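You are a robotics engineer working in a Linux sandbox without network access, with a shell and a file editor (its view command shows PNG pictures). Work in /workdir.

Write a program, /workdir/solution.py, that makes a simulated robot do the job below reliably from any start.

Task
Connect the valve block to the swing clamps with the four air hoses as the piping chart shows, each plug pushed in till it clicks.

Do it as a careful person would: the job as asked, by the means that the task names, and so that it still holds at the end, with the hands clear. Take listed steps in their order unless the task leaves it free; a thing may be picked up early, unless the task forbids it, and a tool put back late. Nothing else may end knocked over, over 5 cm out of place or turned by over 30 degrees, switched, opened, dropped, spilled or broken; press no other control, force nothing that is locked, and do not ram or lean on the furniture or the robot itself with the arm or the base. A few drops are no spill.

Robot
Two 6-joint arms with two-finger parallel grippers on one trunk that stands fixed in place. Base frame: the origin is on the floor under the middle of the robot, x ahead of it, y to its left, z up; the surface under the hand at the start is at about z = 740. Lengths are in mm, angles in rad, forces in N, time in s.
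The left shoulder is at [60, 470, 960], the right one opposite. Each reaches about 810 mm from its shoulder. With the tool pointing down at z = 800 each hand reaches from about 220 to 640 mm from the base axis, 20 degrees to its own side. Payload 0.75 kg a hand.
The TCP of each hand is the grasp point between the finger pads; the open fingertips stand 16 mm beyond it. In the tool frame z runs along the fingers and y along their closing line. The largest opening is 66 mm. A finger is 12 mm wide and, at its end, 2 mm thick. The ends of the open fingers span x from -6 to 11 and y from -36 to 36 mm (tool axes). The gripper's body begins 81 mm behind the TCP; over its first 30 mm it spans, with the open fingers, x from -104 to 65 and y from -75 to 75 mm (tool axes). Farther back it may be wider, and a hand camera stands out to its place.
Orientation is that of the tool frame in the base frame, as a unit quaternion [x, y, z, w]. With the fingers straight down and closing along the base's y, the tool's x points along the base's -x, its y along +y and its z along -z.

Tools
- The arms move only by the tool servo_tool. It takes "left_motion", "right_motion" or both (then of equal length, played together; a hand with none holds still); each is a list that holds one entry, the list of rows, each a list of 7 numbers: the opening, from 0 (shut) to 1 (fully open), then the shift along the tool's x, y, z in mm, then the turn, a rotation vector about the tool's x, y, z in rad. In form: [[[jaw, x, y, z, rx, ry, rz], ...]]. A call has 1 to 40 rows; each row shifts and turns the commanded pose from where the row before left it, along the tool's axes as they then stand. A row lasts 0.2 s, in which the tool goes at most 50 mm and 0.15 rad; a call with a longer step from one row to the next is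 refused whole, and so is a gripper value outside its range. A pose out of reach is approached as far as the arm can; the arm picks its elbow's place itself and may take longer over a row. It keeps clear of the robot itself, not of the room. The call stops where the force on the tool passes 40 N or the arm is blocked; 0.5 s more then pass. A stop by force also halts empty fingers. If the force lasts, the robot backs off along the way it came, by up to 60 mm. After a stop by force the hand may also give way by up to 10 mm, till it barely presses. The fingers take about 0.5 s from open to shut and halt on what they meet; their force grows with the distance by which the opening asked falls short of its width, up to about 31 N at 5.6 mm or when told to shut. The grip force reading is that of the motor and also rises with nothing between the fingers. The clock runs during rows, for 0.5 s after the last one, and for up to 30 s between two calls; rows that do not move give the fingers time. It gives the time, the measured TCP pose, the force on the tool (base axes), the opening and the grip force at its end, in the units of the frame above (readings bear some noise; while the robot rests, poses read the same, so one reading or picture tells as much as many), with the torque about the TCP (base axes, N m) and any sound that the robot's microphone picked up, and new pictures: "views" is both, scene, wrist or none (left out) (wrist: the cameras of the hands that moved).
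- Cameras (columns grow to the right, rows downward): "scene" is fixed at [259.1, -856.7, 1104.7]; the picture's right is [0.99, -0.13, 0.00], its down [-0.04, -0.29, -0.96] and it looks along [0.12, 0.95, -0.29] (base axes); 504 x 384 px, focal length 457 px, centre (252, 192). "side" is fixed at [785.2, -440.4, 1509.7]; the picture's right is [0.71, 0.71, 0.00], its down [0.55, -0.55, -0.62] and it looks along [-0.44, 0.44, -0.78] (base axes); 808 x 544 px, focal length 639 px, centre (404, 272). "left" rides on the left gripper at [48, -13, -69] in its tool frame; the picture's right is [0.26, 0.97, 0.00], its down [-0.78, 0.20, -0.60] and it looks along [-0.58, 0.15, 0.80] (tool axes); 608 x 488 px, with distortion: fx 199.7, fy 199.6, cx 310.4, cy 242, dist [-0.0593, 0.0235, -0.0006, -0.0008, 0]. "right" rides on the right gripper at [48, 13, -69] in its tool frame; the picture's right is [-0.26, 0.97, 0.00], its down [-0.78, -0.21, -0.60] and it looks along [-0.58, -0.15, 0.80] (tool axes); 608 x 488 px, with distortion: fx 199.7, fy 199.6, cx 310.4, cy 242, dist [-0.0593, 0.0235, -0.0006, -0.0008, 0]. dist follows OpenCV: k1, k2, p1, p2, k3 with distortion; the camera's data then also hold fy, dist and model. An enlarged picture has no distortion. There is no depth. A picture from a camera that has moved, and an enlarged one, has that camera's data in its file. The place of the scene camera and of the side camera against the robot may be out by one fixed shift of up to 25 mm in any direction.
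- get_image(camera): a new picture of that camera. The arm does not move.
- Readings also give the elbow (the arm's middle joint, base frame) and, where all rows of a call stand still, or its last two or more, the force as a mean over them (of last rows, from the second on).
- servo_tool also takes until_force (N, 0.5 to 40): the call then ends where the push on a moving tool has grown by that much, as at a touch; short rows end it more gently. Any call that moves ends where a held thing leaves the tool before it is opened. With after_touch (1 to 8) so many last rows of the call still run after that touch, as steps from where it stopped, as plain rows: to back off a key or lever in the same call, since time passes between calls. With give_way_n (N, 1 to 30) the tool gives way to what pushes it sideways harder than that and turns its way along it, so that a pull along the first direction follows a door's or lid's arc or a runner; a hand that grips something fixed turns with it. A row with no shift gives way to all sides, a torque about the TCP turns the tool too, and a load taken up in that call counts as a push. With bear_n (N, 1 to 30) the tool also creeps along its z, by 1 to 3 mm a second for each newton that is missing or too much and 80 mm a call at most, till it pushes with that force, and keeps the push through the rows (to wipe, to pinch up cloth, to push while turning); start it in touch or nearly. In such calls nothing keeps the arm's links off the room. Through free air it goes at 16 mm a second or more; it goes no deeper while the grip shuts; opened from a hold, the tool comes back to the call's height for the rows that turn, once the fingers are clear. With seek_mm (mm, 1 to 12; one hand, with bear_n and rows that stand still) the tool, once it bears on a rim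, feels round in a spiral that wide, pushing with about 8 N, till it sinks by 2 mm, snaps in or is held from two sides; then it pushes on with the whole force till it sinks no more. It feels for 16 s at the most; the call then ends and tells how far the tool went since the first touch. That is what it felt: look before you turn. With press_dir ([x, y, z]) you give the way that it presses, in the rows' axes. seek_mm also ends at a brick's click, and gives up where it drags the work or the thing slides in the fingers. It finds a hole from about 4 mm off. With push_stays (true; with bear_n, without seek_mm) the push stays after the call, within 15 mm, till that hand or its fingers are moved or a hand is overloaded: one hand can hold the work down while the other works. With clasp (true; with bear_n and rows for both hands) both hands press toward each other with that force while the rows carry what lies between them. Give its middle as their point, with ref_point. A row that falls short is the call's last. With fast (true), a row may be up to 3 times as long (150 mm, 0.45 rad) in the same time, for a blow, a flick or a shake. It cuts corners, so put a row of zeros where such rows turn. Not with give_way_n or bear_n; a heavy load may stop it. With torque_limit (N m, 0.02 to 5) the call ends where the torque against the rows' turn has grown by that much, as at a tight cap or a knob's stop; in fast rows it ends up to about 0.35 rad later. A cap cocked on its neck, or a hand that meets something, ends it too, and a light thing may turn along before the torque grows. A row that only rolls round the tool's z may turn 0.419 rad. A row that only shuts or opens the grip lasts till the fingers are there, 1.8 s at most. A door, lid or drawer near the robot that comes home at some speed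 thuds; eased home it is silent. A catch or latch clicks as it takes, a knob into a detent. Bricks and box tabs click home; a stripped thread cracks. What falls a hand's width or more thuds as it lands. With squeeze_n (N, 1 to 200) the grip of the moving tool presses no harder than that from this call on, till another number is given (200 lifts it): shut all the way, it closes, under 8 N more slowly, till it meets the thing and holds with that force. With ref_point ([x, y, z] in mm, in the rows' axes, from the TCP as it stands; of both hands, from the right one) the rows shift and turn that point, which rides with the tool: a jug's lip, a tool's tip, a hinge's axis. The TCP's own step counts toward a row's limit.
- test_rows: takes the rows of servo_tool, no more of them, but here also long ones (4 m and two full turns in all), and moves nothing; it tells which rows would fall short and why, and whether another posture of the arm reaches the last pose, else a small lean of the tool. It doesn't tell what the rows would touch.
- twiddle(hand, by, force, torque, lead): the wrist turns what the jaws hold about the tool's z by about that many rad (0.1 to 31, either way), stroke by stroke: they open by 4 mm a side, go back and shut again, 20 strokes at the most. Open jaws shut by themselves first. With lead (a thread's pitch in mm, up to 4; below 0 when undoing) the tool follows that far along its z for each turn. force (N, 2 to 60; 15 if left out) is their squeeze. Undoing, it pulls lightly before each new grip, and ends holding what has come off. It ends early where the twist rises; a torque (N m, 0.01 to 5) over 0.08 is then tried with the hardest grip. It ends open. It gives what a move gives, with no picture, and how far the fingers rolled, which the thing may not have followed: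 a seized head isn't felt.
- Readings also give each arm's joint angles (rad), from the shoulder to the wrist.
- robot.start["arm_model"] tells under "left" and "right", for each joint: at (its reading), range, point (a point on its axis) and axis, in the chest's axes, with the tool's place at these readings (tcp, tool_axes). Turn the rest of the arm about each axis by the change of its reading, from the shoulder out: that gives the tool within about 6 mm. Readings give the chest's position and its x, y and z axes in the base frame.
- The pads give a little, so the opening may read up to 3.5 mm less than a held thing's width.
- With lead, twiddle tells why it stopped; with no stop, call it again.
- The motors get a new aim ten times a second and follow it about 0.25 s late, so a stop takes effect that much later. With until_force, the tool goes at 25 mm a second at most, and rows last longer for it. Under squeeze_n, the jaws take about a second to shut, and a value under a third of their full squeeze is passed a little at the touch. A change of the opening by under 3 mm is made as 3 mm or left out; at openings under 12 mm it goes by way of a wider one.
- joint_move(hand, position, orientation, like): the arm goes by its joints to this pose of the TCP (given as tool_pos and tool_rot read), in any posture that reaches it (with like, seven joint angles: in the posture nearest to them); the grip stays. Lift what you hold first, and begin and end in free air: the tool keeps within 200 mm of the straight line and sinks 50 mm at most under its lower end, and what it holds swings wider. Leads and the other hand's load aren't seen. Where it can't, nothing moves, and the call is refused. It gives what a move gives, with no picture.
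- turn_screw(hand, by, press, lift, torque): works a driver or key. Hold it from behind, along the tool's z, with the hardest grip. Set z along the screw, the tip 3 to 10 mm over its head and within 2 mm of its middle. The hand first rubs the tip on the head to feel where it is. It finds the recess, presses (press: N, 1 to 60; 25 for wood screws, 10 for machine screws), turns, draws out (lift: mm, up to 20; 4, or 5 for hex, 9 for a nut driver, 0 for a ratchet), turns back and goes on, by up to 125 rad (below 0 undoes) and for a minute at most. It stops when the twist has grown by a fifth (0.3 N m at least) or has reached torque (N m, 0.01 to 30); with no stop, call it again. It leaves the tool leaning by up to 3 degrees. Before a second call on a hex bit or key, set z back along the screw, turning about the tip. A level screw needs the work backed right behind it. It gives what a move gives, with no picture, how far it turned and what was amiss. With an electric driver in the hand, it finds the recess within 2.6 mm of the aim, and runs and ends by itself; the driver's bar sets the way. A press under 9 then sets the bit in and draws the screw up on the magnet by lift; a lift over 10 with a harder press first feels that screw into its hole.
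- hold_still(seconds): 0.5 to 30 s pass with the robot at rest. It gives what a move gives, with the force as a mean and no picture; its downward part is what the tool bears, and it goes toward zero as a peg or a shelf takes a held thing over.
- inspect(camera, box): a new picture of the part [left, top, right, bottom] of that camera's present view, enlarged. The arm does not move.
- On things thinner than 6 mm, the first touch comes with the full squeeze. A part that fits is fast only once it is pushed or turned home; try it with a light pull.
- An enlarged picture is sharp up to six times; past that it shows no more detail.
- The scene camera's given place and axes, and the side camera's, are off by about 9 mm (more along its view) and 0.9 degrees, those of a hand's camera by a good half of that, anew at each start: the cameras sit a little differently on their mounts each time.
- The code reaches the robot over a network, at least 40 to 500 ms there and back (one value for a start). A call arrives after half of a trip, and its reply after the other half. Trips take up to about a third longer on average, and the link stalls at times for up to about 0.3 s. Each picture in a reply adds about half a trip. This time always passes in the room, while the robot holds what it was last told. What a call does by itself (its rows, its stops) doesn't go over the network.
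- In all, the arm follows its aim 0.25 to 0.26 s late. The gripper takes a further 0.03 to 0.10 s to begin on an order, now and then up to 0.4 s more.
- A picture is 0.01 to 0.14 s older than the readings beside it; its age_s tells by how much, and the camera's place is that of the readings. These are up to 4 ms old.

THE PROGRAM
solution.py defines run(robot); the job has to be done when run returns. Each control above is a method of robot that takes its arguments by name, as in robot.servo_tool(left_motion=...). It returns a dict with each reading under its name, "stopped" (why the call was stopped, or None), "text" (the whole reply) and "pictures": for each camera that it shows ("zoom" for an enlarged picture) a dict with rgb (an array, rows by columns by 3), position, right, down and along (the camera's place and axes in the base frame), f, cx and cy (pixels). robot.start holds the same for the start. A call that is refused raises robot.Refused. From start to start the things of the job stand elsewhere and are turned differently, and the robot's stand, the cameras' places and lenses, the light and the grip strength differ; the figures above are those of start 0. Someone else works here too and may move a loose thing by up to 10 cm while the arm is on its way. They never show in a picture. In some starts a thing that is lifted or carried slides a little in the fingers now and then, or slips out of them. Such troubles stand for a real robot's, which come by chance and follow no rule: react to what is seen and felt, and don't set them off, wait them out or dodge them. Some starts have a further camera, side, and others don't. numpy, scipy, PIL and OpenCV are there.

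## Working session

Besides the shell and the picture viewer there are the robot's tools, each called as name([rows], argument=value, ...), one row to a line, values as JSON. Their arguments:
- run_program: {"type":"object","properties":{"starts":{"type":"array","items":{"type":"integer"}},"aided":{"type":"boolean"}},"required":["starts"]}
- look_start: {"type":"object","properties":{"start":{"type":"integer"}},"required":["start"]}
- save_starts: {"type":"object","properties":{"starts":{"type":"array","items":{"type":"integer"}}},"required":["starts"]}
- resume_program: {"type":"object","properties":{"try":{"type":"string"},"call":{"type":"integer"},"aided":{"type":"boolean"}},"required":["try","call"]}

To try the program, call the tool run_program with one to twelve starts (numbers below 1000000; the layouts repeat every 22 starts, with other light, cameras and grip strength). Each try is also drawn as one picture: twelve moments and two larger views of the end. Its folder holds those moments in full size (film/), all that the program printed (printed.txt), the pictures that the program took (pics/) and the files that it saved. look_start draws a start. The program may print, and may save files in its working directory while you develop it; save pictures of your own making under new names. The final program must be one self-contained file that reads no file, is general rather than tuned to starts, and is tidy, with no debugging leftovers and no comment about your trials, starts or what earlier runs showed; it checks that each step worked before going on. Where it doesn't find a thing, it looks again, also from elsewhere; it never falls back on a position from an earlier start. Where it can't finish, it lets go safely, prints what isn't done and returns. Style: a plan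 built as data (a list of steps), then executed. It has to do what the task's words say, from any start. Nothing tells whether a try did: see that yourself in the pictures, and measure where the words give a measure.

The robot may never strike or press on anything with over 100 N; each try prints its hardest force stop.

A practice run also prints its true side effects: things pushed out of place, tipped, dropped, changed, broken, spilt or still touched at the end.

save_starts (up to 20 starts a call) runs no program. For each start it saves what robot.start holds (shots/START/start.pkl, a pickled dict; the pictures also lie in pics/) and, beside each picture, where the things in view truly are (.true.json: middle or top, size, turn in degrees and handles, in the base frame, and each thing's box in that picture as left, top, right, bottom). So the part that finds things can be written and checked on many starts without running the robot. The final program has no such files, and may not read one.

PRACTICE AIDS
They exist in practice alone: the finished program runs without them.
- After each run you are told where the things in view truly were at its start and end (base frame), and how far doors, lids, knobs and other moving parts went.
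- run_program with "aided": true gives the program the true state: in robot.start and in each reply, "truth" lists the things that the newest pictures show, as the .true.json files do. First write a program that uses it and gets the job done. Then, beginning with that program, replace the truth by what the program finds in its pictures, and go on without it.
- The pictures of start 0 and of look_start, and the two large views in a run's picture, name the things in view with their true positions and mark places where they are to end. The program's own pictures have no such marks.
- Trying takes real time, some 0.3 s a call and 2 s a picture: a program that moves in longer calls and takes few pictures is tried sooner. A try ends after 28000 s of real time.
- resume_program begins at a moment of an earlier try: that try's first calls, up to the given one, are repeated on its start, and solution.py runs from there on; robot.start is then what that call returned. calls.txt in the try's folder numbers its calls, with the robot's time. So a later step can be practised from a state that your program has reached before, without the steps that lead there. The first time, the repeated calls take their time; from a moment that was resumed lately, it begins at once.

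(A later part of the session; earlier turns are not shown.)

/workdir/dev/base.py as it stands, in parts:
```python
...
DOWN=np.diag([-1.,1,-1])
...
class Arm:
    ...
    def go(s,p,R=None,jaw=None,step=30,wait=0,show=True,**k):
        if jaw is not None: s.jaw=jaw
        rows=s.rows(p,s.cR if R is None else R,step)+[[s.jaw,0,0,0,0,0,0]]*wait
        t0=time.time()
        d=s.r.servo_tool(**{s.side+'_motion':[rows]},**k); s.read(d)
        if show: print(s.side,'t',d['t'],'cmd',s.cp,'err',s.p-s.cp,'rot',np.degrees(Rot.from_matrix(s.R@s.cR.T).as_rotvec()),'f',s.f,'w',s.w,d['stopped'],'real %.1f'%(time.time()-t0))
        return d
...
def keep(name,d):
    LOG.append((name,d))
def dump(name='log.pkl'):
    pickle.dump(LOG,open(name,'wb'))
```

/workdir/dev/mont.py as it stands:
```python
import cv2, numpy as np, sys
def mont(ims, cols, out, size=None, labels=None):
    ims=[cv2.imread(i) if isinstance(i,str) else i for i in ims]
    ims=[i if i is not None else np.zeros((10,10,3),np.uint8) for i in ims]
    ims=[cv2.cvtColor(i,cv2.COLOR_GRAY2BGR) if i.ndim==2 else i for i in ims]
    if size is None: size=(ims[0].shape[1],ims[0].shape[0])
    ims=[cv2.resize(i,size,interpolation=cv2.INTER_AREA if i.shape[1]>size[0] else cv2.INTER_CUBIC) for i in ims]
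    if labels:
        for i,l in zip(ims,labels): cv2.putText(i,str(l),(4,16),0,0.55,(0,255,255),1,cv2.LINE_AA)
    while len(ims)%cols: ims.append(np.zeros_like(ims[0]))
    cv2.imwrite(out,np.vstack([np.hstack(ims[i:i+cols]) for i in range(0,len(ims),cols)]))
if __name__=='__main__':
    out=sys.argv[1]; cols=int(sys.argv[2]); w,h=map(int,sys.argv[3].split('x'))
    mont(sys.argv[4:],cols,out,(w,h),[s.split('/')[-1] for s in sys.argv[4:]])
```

```bash
cd /workdir; ls -R runs/004_start0; cat runs/004_start0/printed.txt; head -20 runs/004_start0/calls.txt
```

```text
runs/004_start0:
calls.txt
film
film.png
log.pkl
pics
printed.txt
solution.py

runs/004_start0/film:
00_0s.png
01_5s.png
02_11s.png
03_16s.png
04_22s.png
05_27s.png
06_33s.png
07_39s.png
08_46s.png
09_47s.png
10_48s.png
11_48s.png

runs/004_start0/pics:
000_left.json
000_left.png
000_right.json
000_right.png
000_scene.json
000_scene.png
000_side.json
000_side.png
002_left.json
002_left.png
003_left.json
003_left.png
005_left.json
005_left.png
006_zoom.json
006_zoom.png
007_zoom.json
007_zoom.png
052_left.json
052_left.png
054_left.json
054_left.png
056_right.json
056_right.png
056_scene.json
056_scene.png
057_right.json
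057_right.png
057_scene.json
057_scene.png
058_right.json
058_right.png
058_scene.json
058_scene.png
059_zoom.json
059_zoom.png
/workdir/runs/004_start0 True ['Refused', 'start']
right t 2.2 cmd [ 300. -400. 1000.] err [0.6 1.8 0. ] rot [0.34 0.57 0.  ] f [5.1 1.7 1.6] w 66.0 None real 2.2
left t 4.0 cmd [400.  30. 900.] err [-3.3 -1.4  2.1] rot [0.34 0.34 0.11] f [-8.4 10.3 -1.6] w 66.0 None real 2.9
t: 4.0
left_tool_pos: [396.7, 28.6, 902.1]
left_tool_rot: [-0.001, 1.0, 0.003, -0.003]
left_ft_force: [-8.4, 10.3, -1.6]
left_moment: [0.05, 0.05, 0.08]
left_grip_width: 66.0
left_grip_force: 0.2
left_joint angles: [0.918, 0.806, 0.0, 0.84, 0.0, 1.503, 0.92]
left_elbow: [216.0, 264.9, 1125.0]
right_tool_pos: [300.2, -398.3, 999.7]
right_tool_rot: [-0.001, 1.0, 0.003, -0.005]
right_ft_force: [3.7, 2.6, 0.5]
right_moment: [-0.06, 0.04, -0.06]
right_grip_width: 66.0
right_grip_force: 0.1
right_joint angles: [0.283, -0.33, 0.0, 2.115, 0.01, 1.365, 0.278]
right_elbow: [21.0, -480.9, 1263.0]
left joints allow a turn about the tool's z of: [3.84, -2.094]
chest position: [0.1, -0.1, 960.0]
chest axes: [[1.0, 0.0, 0.0], [0.0, 1.0, 0.0], [0.0, 0.0, 1.0]]
dict_keys(['stopped', 'text', 't', 'left_tool_pos', 'left_tool_rot', 'left_ft_force', 'left_moment', 'left_grip_width', 'left_grip_force', 'left_joint angles', 'left_elbow', 'right_tool_pos', 'right_tool_rot', 'right_ft_force', 'right_moment', 'right_grip_width', 'right_grip_force', 'right_joint angles', 'right_elbow', "left joints allow a turn about the tool's z of", 'chest position', 'chest axes', 'pictures'])
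left t 5.3 cmd [440.  30. 840.] err [-1.9 -0.6 -0.1] rot [0.34 0.34 0.34] f [-9.3 10.9 -0.9] w 66.0 None real 2.3
left t 6.3 cmd [460.  30. 800.] err [-2.1 -2.1  3.4] rot [0.11 0.11 0.34] f [-10.9  10.8   0.8] w 66.0 None real 2.2
3.67 times; it has an f, cx and cy of its own 1.0682485103607178
{'position': array([411.7,  14.6, 873.6]), 'right': array([-0.26,  0.97,  0.  ]), 'down': array([0.78, 0.21, 0.6 ]), 'along': array([ 0.57,  0.16, -0.8 ]), 'f': 733.8, 'cx': 304.9, 'cy': 344.8, 'age_s': 0.025, 'rgb': (486, 608, 3)}
{'position': array([411.8,  14.5, 873.4]), 'right': array([-0.26,  0.97,  0.  ]), 'down': array([0.78, 0.21, 0.6 ]), 'along': array([ 0.57,  0.16, -0.8 ]), 'f': 1929.0, 'cx': 307.5, 'cy': 505.3, 'age_s': 0.042, 'rgb': (486, 608, 3)}
left t 7.4 cmd [460.  30. 800.] err [-1.6 -2.5  3.2] rot [0.   0.11 0.23] f [-9.6 10.8  1.5] w 66.0 None real 0.8
left t 8.2 cmd [460.  30. 800.] err [-1.6 -2.6  3.2] rot [0.   0.11 0.23] f [-10.2  11.3   1.3] w 66.0 None real 0.8
left t 9.0 cmd [460.  30. 800.] err [-1.1 -2.6  3.1] rot [0.   0.11 0.23] f [-10.5   9.8   1.1] w 66.0 None real 0.7
left t 9.8 cmd [460.  31. 800.] err [-1.4 -3.1  0. ] rot [0.11 0.11 0.23] f [ 5.9 -7.1 -1.4] w 66.0 None real 0.7
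left t 10.6 cmd [460.  32. 800.] err [-2.8 -2.9 -4.4] rot [0.34 0.34 0.11] f [  8.2 -10.5  -0.9] w 66.0 None real 0.8
left t 11.4 cmd [460.  33. 800.] err [-3.2 -2.6 -7. ] rot [0.46 0.46 0.11] f [  9.2 -10.5  -1.3] w 66.0 None real 1.4
left t 12.2 cmd [460.  34. 800.] err [ -3.7  -0.7 -11.9] rot [0.8  0.8  0.11] f [ 11.6 -13.6  -2.8] w 66.0 None real 0.8
left t 13.0 cmd [460.  35. 800.] err [ -3.8  -1.  -10.6] rot [0.8  0.8  0.11] f [ 12.5 -13.3  -2.7] w 66.0 None real 0.6
left t 13.8 cmd [460.  36. 800.] err [ -4.3  -1.2 -11.4] rot [0.8  0.8  0.11] f [ 12.1 -14.5  -3. ] w 66.0 None real 0.7
left t 14.6 cmd [460.  35. 800.] err [ -4.2  -0.1 -11.3] rot [0.8  0.8  0.11] f [ 11.6 -13.8  -2.7] w 66.0 None real 0.8
left t 15.3 cmd [460.  34. 800.] err [-3.   0.  -6.2] rot [0.57 0.57 0.11] f [-6.   6.5 -1.2] w 66.0 None real 0.7
left t 16.1 cmd [460.  33. 800.] err [-1.5 -0.7 -0.9] rot [0.23 0.34 0.11] f [-8.9  9.3 -0.1] w 66.0 None real 0.7
left t 16.9 cmd [460.  32. 800.] err [-0.3 -1.1  1. ] rot [0.   0.11 0.11] f [-10.7  12.    0.5] w 66.0 None real 1.3
left t 17.7 cmd [460.  31. 800.] err [-0.1 -0.2  1.4] rot [0.   0.11 0.11] f [-11.7  12.6   1.1] w 66.0 None real 0.7
left t 18.5 cmd [460.  30. 800.] err [0.4 0.4 1.3] rot [0.11 0.11 0.11] f [-11.   11.7   1.7] w 66.0 None real 0.7
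left t 19.3 cmd [460.  30. 801.] err [ 0.6 -0.2  1.2] rot [0.   0.11 0.11] f [-10.6  12.1   1.7] w 66.0 None real 0.8
left t 20.1 cmd [460.  30. 802.] err [ 0.6 -0.3  0.3] rot [0.   0.11 0.11] f [-5.2  4.   1. ] w 66.0 None real 0.8
left t 20.9 cmd [460.  30. 803.] err [ 0.9 -0.5  1. ] rot [0.   0.11 0.11] f [-10.8  10.9   0.2] w 66.0 None real 0.8
left t 21.8 cmd [460.  30. 804.] err [ 1.1 -0.5 -0.8] rot [0.   0.11 0.11] f [ 5.7 -5.8  0. ] w 66.0 None real 0.9
left t 22.6 cmd [460.  30. 805.] err [ 1.1 -0.4 -1.9] rot [0.   0.11 0.11] f [ 0.6 -2.  -0.3] w 66.0 None real 1.2
left t 23.4 cmd [460.  30. 806.] err [ 0.7 -0.1 -2.9] rot [0.11 0.23 0.11] f [ 1.9 -1.1  0.1] w 66.0 None real 0.6
left t 24.1 cmd [460.  30. 805.] err [ 0.   0.6 -4.8] rot [0.34 0.34 0.11] f [ 9.  -8.7 -0.3] w 66.0 None real 0.5
left t 24.9 cmd [460.  30. 804.] err [-0.1  0.7 -3.8] rot [0.34 0.46 0.11] f [-1.4  1.5  0. ] w 66.0 None real 0.6
left t 25.7 cmd [460.  30. 803.] err [-0.1  0.7 -2.8] rot [0.34 0.34 0.11] f [ 2.8 -2.1  0.1] w 66.0 None real 0.8
left t 26.5 cmd [460.  30. 802.] err [ 0.2  0.1 -0.4] rot [0.23 0.34 0.11] f [-9.6 10.4 -1. ] w 66.0 None real 0.5
left t 27.3 cmd [460.  30. 801.] err [ 0.7 -0.6  0.5] rot [0.   0.11 0.11] f [-4.   3.7  1.4] w 66.0 None real 0.5
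left t 28.1 cmd [460.  30. 800.] err [ 1.3 -1.2  0.5] rot [-0.23 -0.11  0.11] f [ 3.8 -5.1  1.4] w 66.0 None real 1.0
left t 28.9 cmd [461.  30. 800.] err [-0.2 -0.5  1.1] rot [0.   0.11 0.11] f [-11.2  11.3   1. ] w 66.0 None real 0.7
left t 29.7 cmd [462.  30. 800.] err [-1.1 -0.5  1.1] rot [0.   0.11 0.11] f [-8.7  9.2  0.9] w 66.0 None real 0.7
left t 30.5 cmd [463.  30. 800.] err [-1.6 -1.   1.5] rot [0.   0.11 0.11] f [-10.6  11.1   1.2] w 66.0 None real 0.7
left t 31.3 cmd [464.  30. 800.] err [-2.5 -1.1  1.5] rot [0.   0.11 0.11] f [-11.1  11.3   1.3] w 66.0 None real 0.7
left t 32.1 cmd [465.  30. 800.] err [-2.5 -2.3  1.3] rot [0.   0.11 0.11] f [-11.3  11.3   1.1] w 66.0 None real 0.6
left t 32.9 cmd [466.  30. 800.] err [-3.  -2.1  1.2] rot [0.   0.11 0.11] f [-11.   10.7   0.3] w 66.0 None real 0.8
left t 33.7 cmd [465.  30. 800.] err [-1.7 -2.3  1. ] rot [0.   0.11 0.11] f [-11.2  11.3   0.3] w 66.0 None real 1.3
left t 34.5 cmd [464.  30. 800.] err [ 0.  -3.   0.1] rot [-0.23  0.    0.11] f [ 4.6 -5.2  1.5] w 66.0 None real 0.8
left t 35.2 cmd [463.  30. 800.] err [ -2.1   0.4 -10.3] rot [0.57 0.69 0.11] f [ 10.6 -11.6  -1.7] w 66.0 None real 0.6
left t 36.0 cmd [462.  30. 800.] err [ -2.1   1.8 -12.3] rot [0.8  0.8  0.11] f [ 12.5 -13.6  -3.5] w 66.0 None real 0.6
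left t 36.8 cmd [461.  30. 800.] err [ -1.2   1.9 -12.3] rot [0.8  0.8  0.11] f [ 6.8 -7.6 -3. ] w 66.0 None real 0.7
left t 37.6 cmd [460.  30. 800.] err [ -0.6   2.1 -13.3] rot [0.8  0.8  0.11] f [ 12.9 -13.3  -1.4] w 66.0 None real 0.7
left t 39.4 cmd [460.  30. 800.] err [ -1.    1.8 -12.8] rot [0.69 0.92 0.11] f [ 6.  -5.9 -2.6] w 0.0 None real 2.5
left t 41.0 cmd [460.  30. 800.] err [ -1.8   2.6 -12.2] rot [0.92 1.15 0.23] f [-1.1  2.1 -2. ] w 16.0 None real 2.4
left t 43.7 cmd [350. 250. 950.] err [ 0.3 -2.2 -0.5] rot [-0.46  0.23  0.  ] f [ 4.8 -4.3  0.3] w 65.9 None real 2.5
right t 45.9 cmd [ 380. -200.  900.] err [-3.1 -2.1  0.9] rot [0.11 0.57 0.  ] f [-2.8 -4.4  0. ] w 66.0 None real 3.3
right t 47.2 cmd [ 420. -200.  840.] err [-4.   1.3  0.2] rot [-0.11  0.69  0.  ] f [-5.  -3.4  0.8] w 66.0 None real 2.3
right t 48.2 cmd [ 440. -200.  800.] err [-4.1  1.5  1.3] rot [0.   0.69 0.  ] f [-5.8 -3.7  1.7] w 66.0 None real 2.0
1 2.2 s servo_tool
2 4.0 s servo_tool
3 5.3 s servo_tool
4 6.3 s servo_tool
5 6.4 s inspect
6 6.6 s inspect
7 7.4 s servo_tool
8 8.2 s servo_tool
9 9.0 s servo_tool
10 9.8 s servo_tool
11 10.6 s servo_tool
12 11.4 s servo_tool
13 12.2 s servo_tool
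14 13.0 s servo_tool
15 13.8 s servo_tool
16 14.6 s servo_tool
17 15.3 s servo_tool
18 16.1 s servo_tool
19 16.9 s servo_tool
20 17.7 s servo_tool
```

View /workdir/runs/004_start0/film.png

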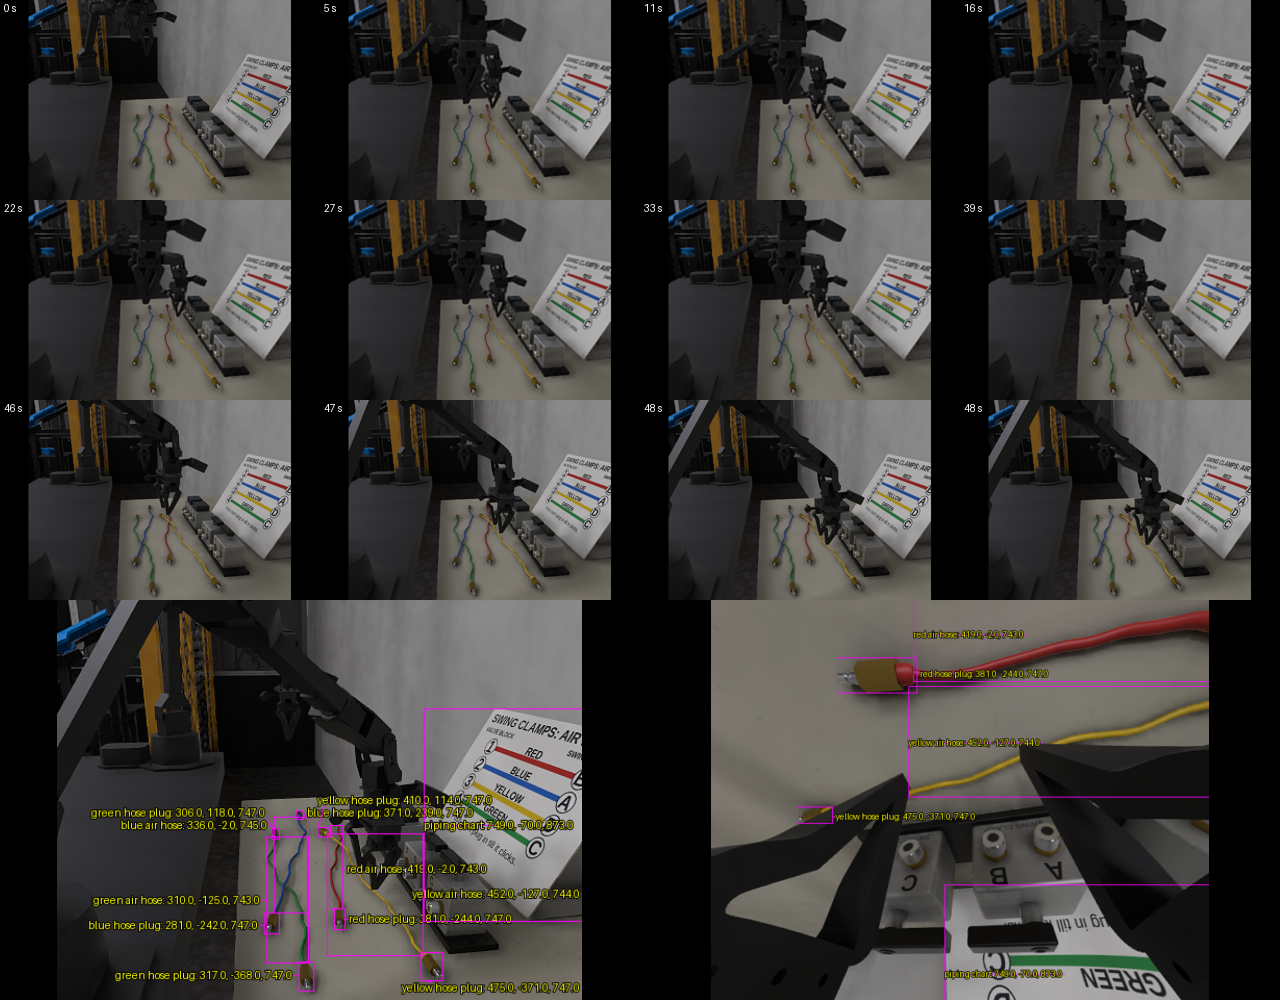

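```bash
cd /workdir; P=runs/004_start0/pics; python3 dev/mont.py v/a.png 3 608x488 $P/002_left.png $P/003_left.png $P/005_left.png $P/006_zoom.png $P/052_left.png $P/054_left.png $P/057_right.png $P/058_right.png $P/059_zoom.png
```

```text
(no output)
```

View /workdir/v/a.png

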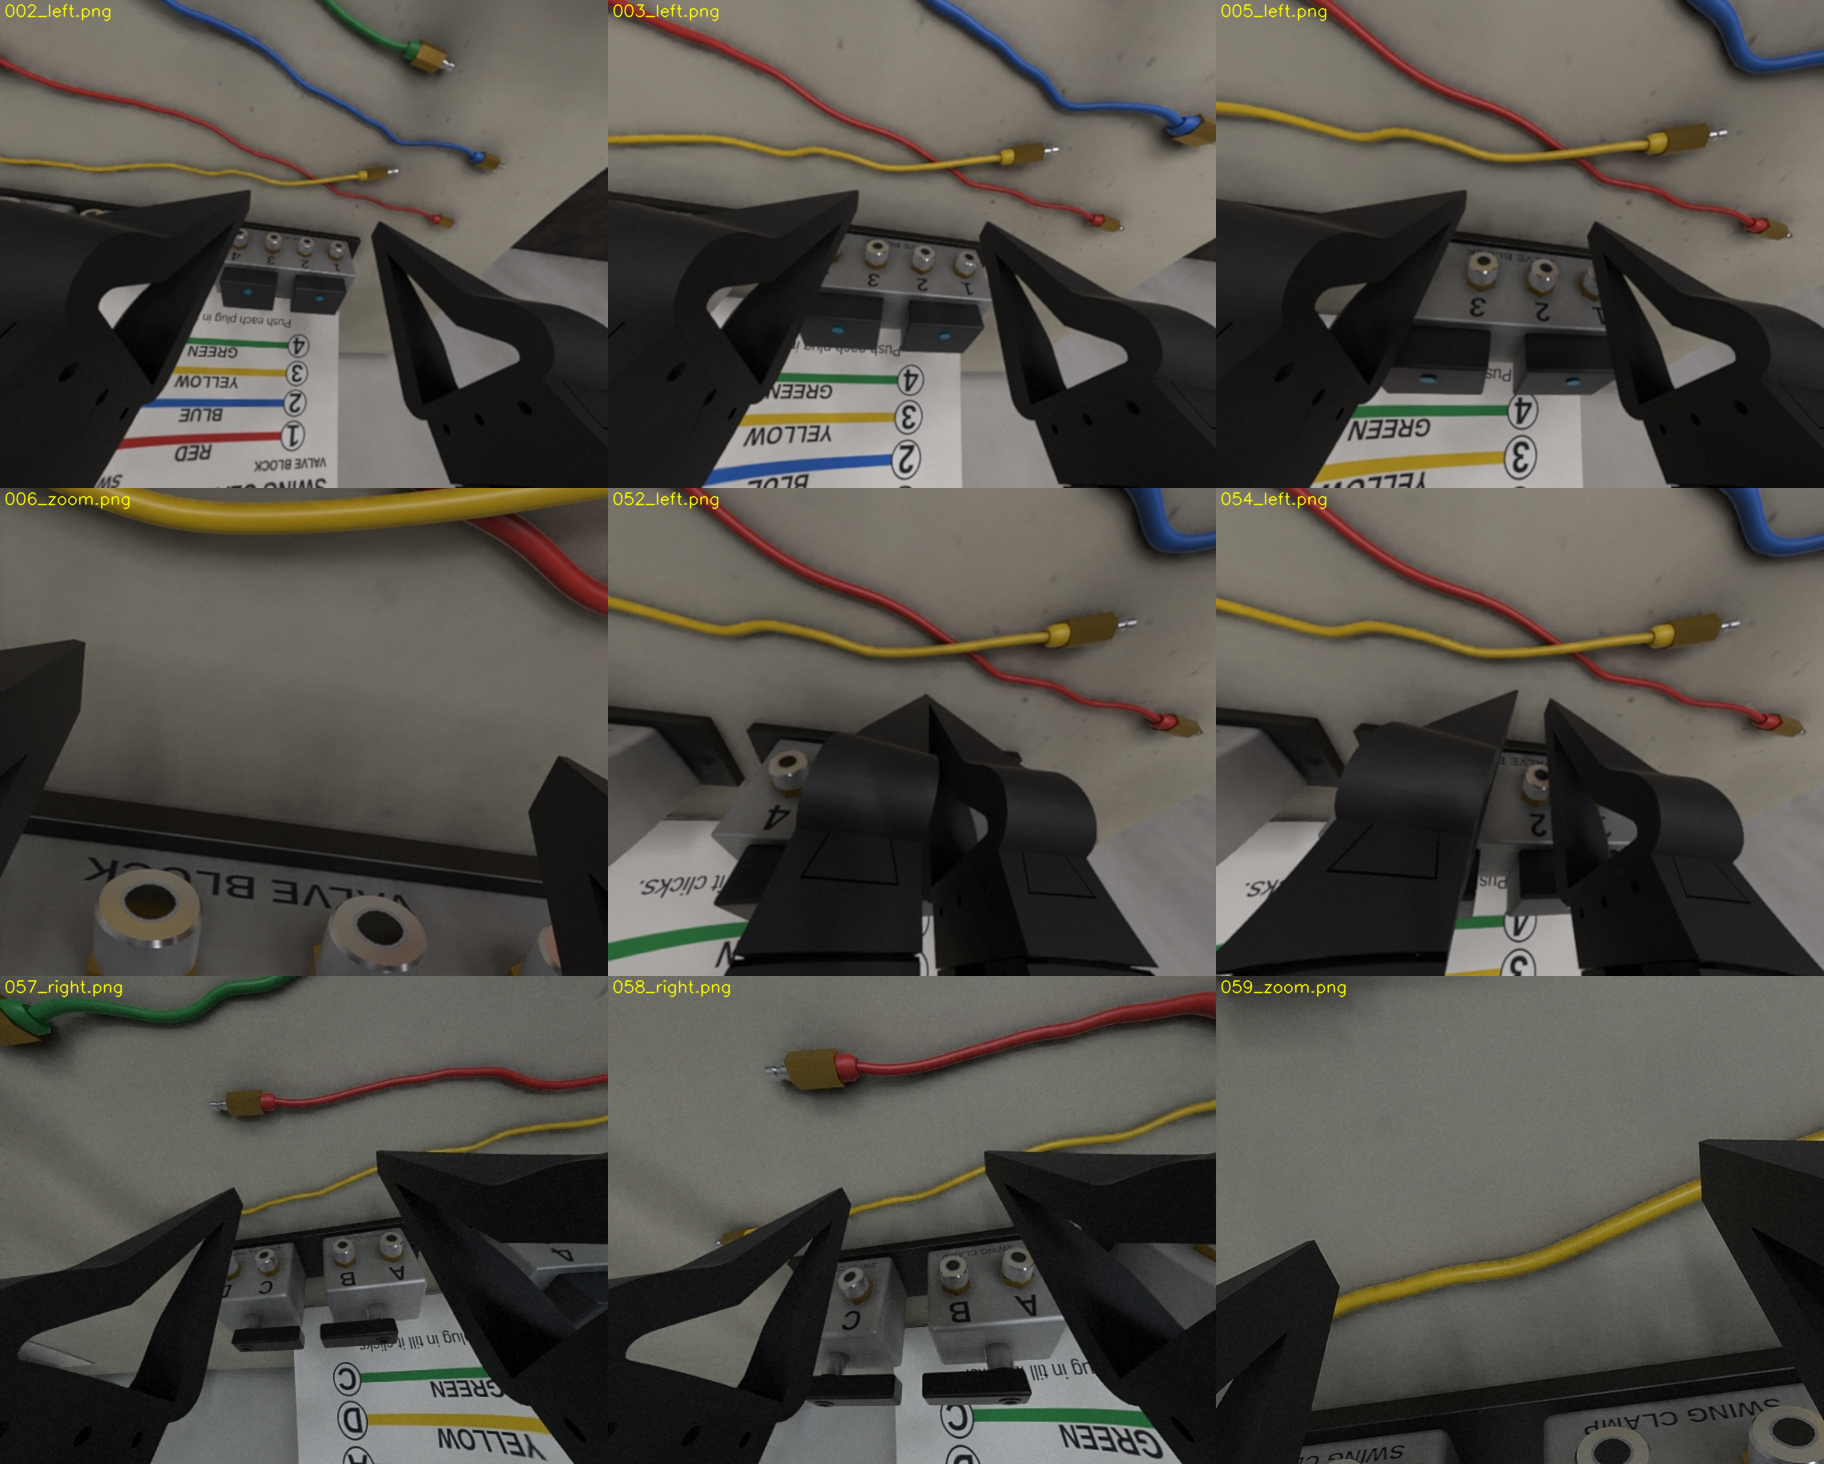

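```bash
cd /workdir; cat > dev/kin.py <<'E'
class Kin:
    J=[0,1,3,4,5,6]
    def __init__(s,start,side):
        m=start['arm_model'][side]; c=np.array(start['chest position'])
        s.q0=np.array(m['at'])[s.J]; s.pt=np.array(m['point'])[s.J]+[0,0,960]; s.ax=np.array(m['axis'])[s.J]
        s.ax/=np.linalg.norm(s.ax,axis=1)[:,None]
        s.p0=np.array(m['tcp'])+[0,0,960]; s.R0=Rot.from_matrix(np.array(m['tool_axes']).T).as_matrix(); s.rng=np.array(m['range'])[s.J]
    def fk(s,q,jac=False):
        R=np.eye(3); t=np.zeros(3); A=[];P=[]
        for a,p,d in zip(s.ax,s.pt,q-s.q0):
            A.append(R@a); P.append(R@p+t)
            r=Rot.from_rotvec(a*d).as_matrix(); t=t+R@(p-r@p); R=R@r
        p=R@s.p0+t; Rt=R@s.R0
        if jac: return p,Rt,np.array([np.r_[np.cross(a,p-c),a] for a,c in zip(A,P)]).T
        return p,Rt
    def ik(s,p,R,q):
        q=np.array(q,float)
        for i in range(30):
            pp,RR,J=s.fk(q,True); e=np.r_[p-pp,Rot.from_matrix(R@RR.T).as_rotvec()]
            d=np.linalg.solve(J,e); d*=min(1,0.3/(np.abs(d).max()+1e-12)); q+=d
            if np.abs(d).max()<1e-7: break
        return q
E
cat > dev/e2.py <<'E'
def run(robot):
    L=Arm(robot,'left'); R=Arm(robot,'right'); K=Kin(robot.start,'left'); keep('start',{k:v for k,v in robot.start.items() if k!='pictures'})
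    R.go([300,-400,1000],DOWN)
    L.go([400,30,900],DOWN); L.go([450,30,850],DOWN)
    q=K.ik(L.cp,L.cR,np.array(L.d['left_joint angles'])[K.J])
    def goq(q):
        p,Rm=K.fk(q); d=L.go(p,Rm,show=False); keep('q',(q.copy(),p,Rm,d))
        qm=K.ik(L.p,L.R,q); qr=np.array(d['left_joint angles'])[K.J]
        print('%.1f'%d['t'],(q-q00)*1000,'err',np.round((qr-q)*1000,1),'ikerr',np.round((qm-q)*1000,1),'dp',L.p-p,'f',L.f)
    q00=q.copy()
    for j in (1,2,0,4):
        print('joint',j)
        for st in [2,2,2,4,10,10,-1,-1,-2,-2,-4,-10,-10,-20,1,1,2,2,4,10]:
            q[j]+=st/1000; goq(q)
    dump()
E
cat dev/base.py dev/kin.py dev/e2.py > solution.py
```

```text
(no output)
```

run_program(starts=[0])

```text
start 0: the program ran to its end; ended at 71 s after 83 calls; force stops 0; side effects: none; picture: runs/005_start0/film.png
truly, at the start (base frame, mm): red air hose middle [419.0, -2.0, 743.0]; red hose plug middle [458.0, 240.0, 747.0], turned 63.0 degrees; red hose plug middle [381.0, -244.0, 747.0], turned 33.0 degrees; blue air hose middle [336.0, -2.0, 745.0]; blue hose plug middle [371.0, 239.0, 747.0], turned 44.0 degrees; blue hose plug middle [281.0, -242.0, 747.0], turned -95.0 degrees; yellow air hose middle [452.0, -127.0, 744.0]; yellow hose plug middle [410.0, 114.0, 747.0], turned -71.0 degrees; yellow hose plug middle [475.0, -371.0, 747.0], turned 70.0 degrees; green air hose middle [310.0, -125.0, 743.0]; green hose plug middle [306.0, 118.0, 747.0], turned -174.0 degrees; green hose plug middle [317.0, -368.0, 747.0], turned 158.0 degrees
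truly, at the end (base frame, mm): red air hose middle [419.0, -2.0, 743.0]; red hose plug middle [458.0, 240.0, 747.0], turned 63.0 degrees; red hose plug middle [381.0, -244.0, 747.0], turned 33.0 degrees; blue air hose middle [336.0, -2.0, 745.0]; blue hose plug middle [371.0, 239.0, 747.0], turned 44.0 degrees; blue hose plug middle [281.0, -242.0, 747.0], turned -95.0 degrees; yellow air hose middle [452.0, -127.0, 744.0]; yellow hose plug middle [410.0, 114.0, 747.0], turned -71.0 degrees; yellow hose plug middle [475.0, -371.0, 747.0], turned 70.0 degrees; green air hose middle [310.0, -125.0, 743.0]; green hose plug middle [306.0, 118.0, 747.0], turned -174.0 degrees; green hose plug middle [317.0, -368.0, 747.0], turned 158.0 degrees; piping chart middle [749.0, -70.0, 873.0], turned -89.0 degrees; ramp shoe middle [430.0, -710.0, 759.0], turned 90.0 degrees
   9.3   1.4] ikerr [ -2.7  17.  -27.9   1.2  10.7   1.3] dp [ 2.25 -0.49 -1.64] f [ 2.4 -1.3  0.8]
59.6 [ 0.  0.  0.  0. 30.  0.] err [ -2.5  18.  -37.4   1.4  21.3   1.4] ikerr [ -2.3  17.9 -36.9   0.5  21.5   1.8] dp [ 1.87 -0.28  0.51] f [ 0.8 -1.3  1.3]
60.4 [ 0.  0.  0.  0. 29.  0.] err [ -2.5  17.  -35.4   1.4  22.3   1.4] ikerr [ -2.1  14.6 -30.    0.5  18.9   1.9] dp [1.44 0.07 0.42] f [-6.1  7.2 -0.5]
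61.3 [ 0.  0.  0.  0. 28.  0.] err [ -2.5  17.  -35.4   1.4  25.3   1.4] ikerr [ -2.1  14.6 -30.3   0.5  20.3   1.9] dp [1.31 0.22 0.52] f [-6.1  6.2 -0.6]
62.1 [ 0.  0.  0.  0. 26.  0.] err [ -2.5  24.  -49.4   1.4  34.3   1.4] ikerr [ -2.4  22.6 -47.4   2.   32.7   1.6] dp [1.34 0.01 0.93] f [-10.5  12.6  -1.4]
62.9 [ 0.  0.  0.  0. 24.  0.] err [ -2.5  25.  -28.4   2.4  13.3   1.4] ikerr [ -2.6  25.2 -28.5   3.3  11.7   1.4] dp [ 1.18 -0.09 -6.26] f [ 2.5 -2.1 -0.5]
63.7 [ 0.  0.  0.  0. 20.  0.] err [ -2.5  25.  -28.4   2.4  19.3   1.4] ikerr [ -2.1  24.  -26.4   2.   16.3   1.9] dp [ 0.35  0.81 -6.14] f [-3.9  4.  -0.1]
64.5 [ 0.  0.  0.  0. 10.  0.] err [ -2.5  25.  -30.4   4.4  15.3   1.4] ikerr [ -2.5  27.2 -33.    4.2  18.2   1.5] dp [ 0.63  0.21 -6.11] f [ 7.9 -8.9 -1.1]
65.3 [0. 0. 0. 0. 0. 0.] err [ -2.5  25.  -26.4   2.4  15.3   1.4] ikerr [ -2.   26.4 -27.9   3.7  15.4   1.9] dp [ 0.2  0.4 -7.2] f [ 9.2 -9.9  0.2]
66.2 [  0.   0.   0.   0. -20.   0.] err [ -2.5  24.  -28.4   2.4  26.3   1.4] ikerr [ -2.2  24.6 -28.6   4.3  25.2   1.7] dp [-0.85  1.59 -5.94] f [-6.   6.5 -1.5]
67.0 [  0.   0.   0.   0. -19.   0.] err [ -2.5  24.  -32.4   2.4  23.3   1.4] ikerr [ -2.1  21.4 -27.4   4.   20.5   1.7] dp [-0.12  0.84 -4.44] f [-6.3  8.3 -1. ]
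67.8 [  0.   0.   0.   0. -18.   0.] err [ -2.5  25.  -33.4   2.4  19.3   1.4] ikerr [ -1.5  25.8 -35.    2.3  18.6   2.5] dp [ 0.81 -0.31 -4.73] f [ 8.3 -8.1  0.9]
68.6 [  0.   0.   0.   0. -16.   0.] err [ -2.5  25.  -28.4   2.4  13.3   1.4] ikerr [ -1.2  26.5 -29.8   2.5  13.5   2.7] dp [ 0.58 -0.31 -6.73] f [ 8.6 -9.6  1. ]
69.4 [  0.   0.   0.   0. -14.   0.] err [ -2.5  25.  -26.4   2.4  11.3   1.4] ikerr [ -1.3  25.9 -27.9   2.5  10.2   2.6] dp [ 0.84 -0.51 -6.92] f [  7.7 -10.1  -0.3]
70.2 [  0.   0.   0.   0. -10.   0.] err [ -2.5  25.  -23.4   1.4   7.3   1.4] ikerr [ -1.7  25.5 -24.    1.3   7.1   2.2] dp [ 1.07 -0.11 -7.81] f [10.4 -9.6  0.5]
71.0 [0. 0. 0. 0. 0. 0.] err [ -2.5  24.  -23.4   1.4  11.3   1.4] ikerr [ -2.   23.3 -20.1   2.2   9.4   1.9] dp [ 0.4  0.7 -7.7] f [-0.6  2.  -1.7]
```

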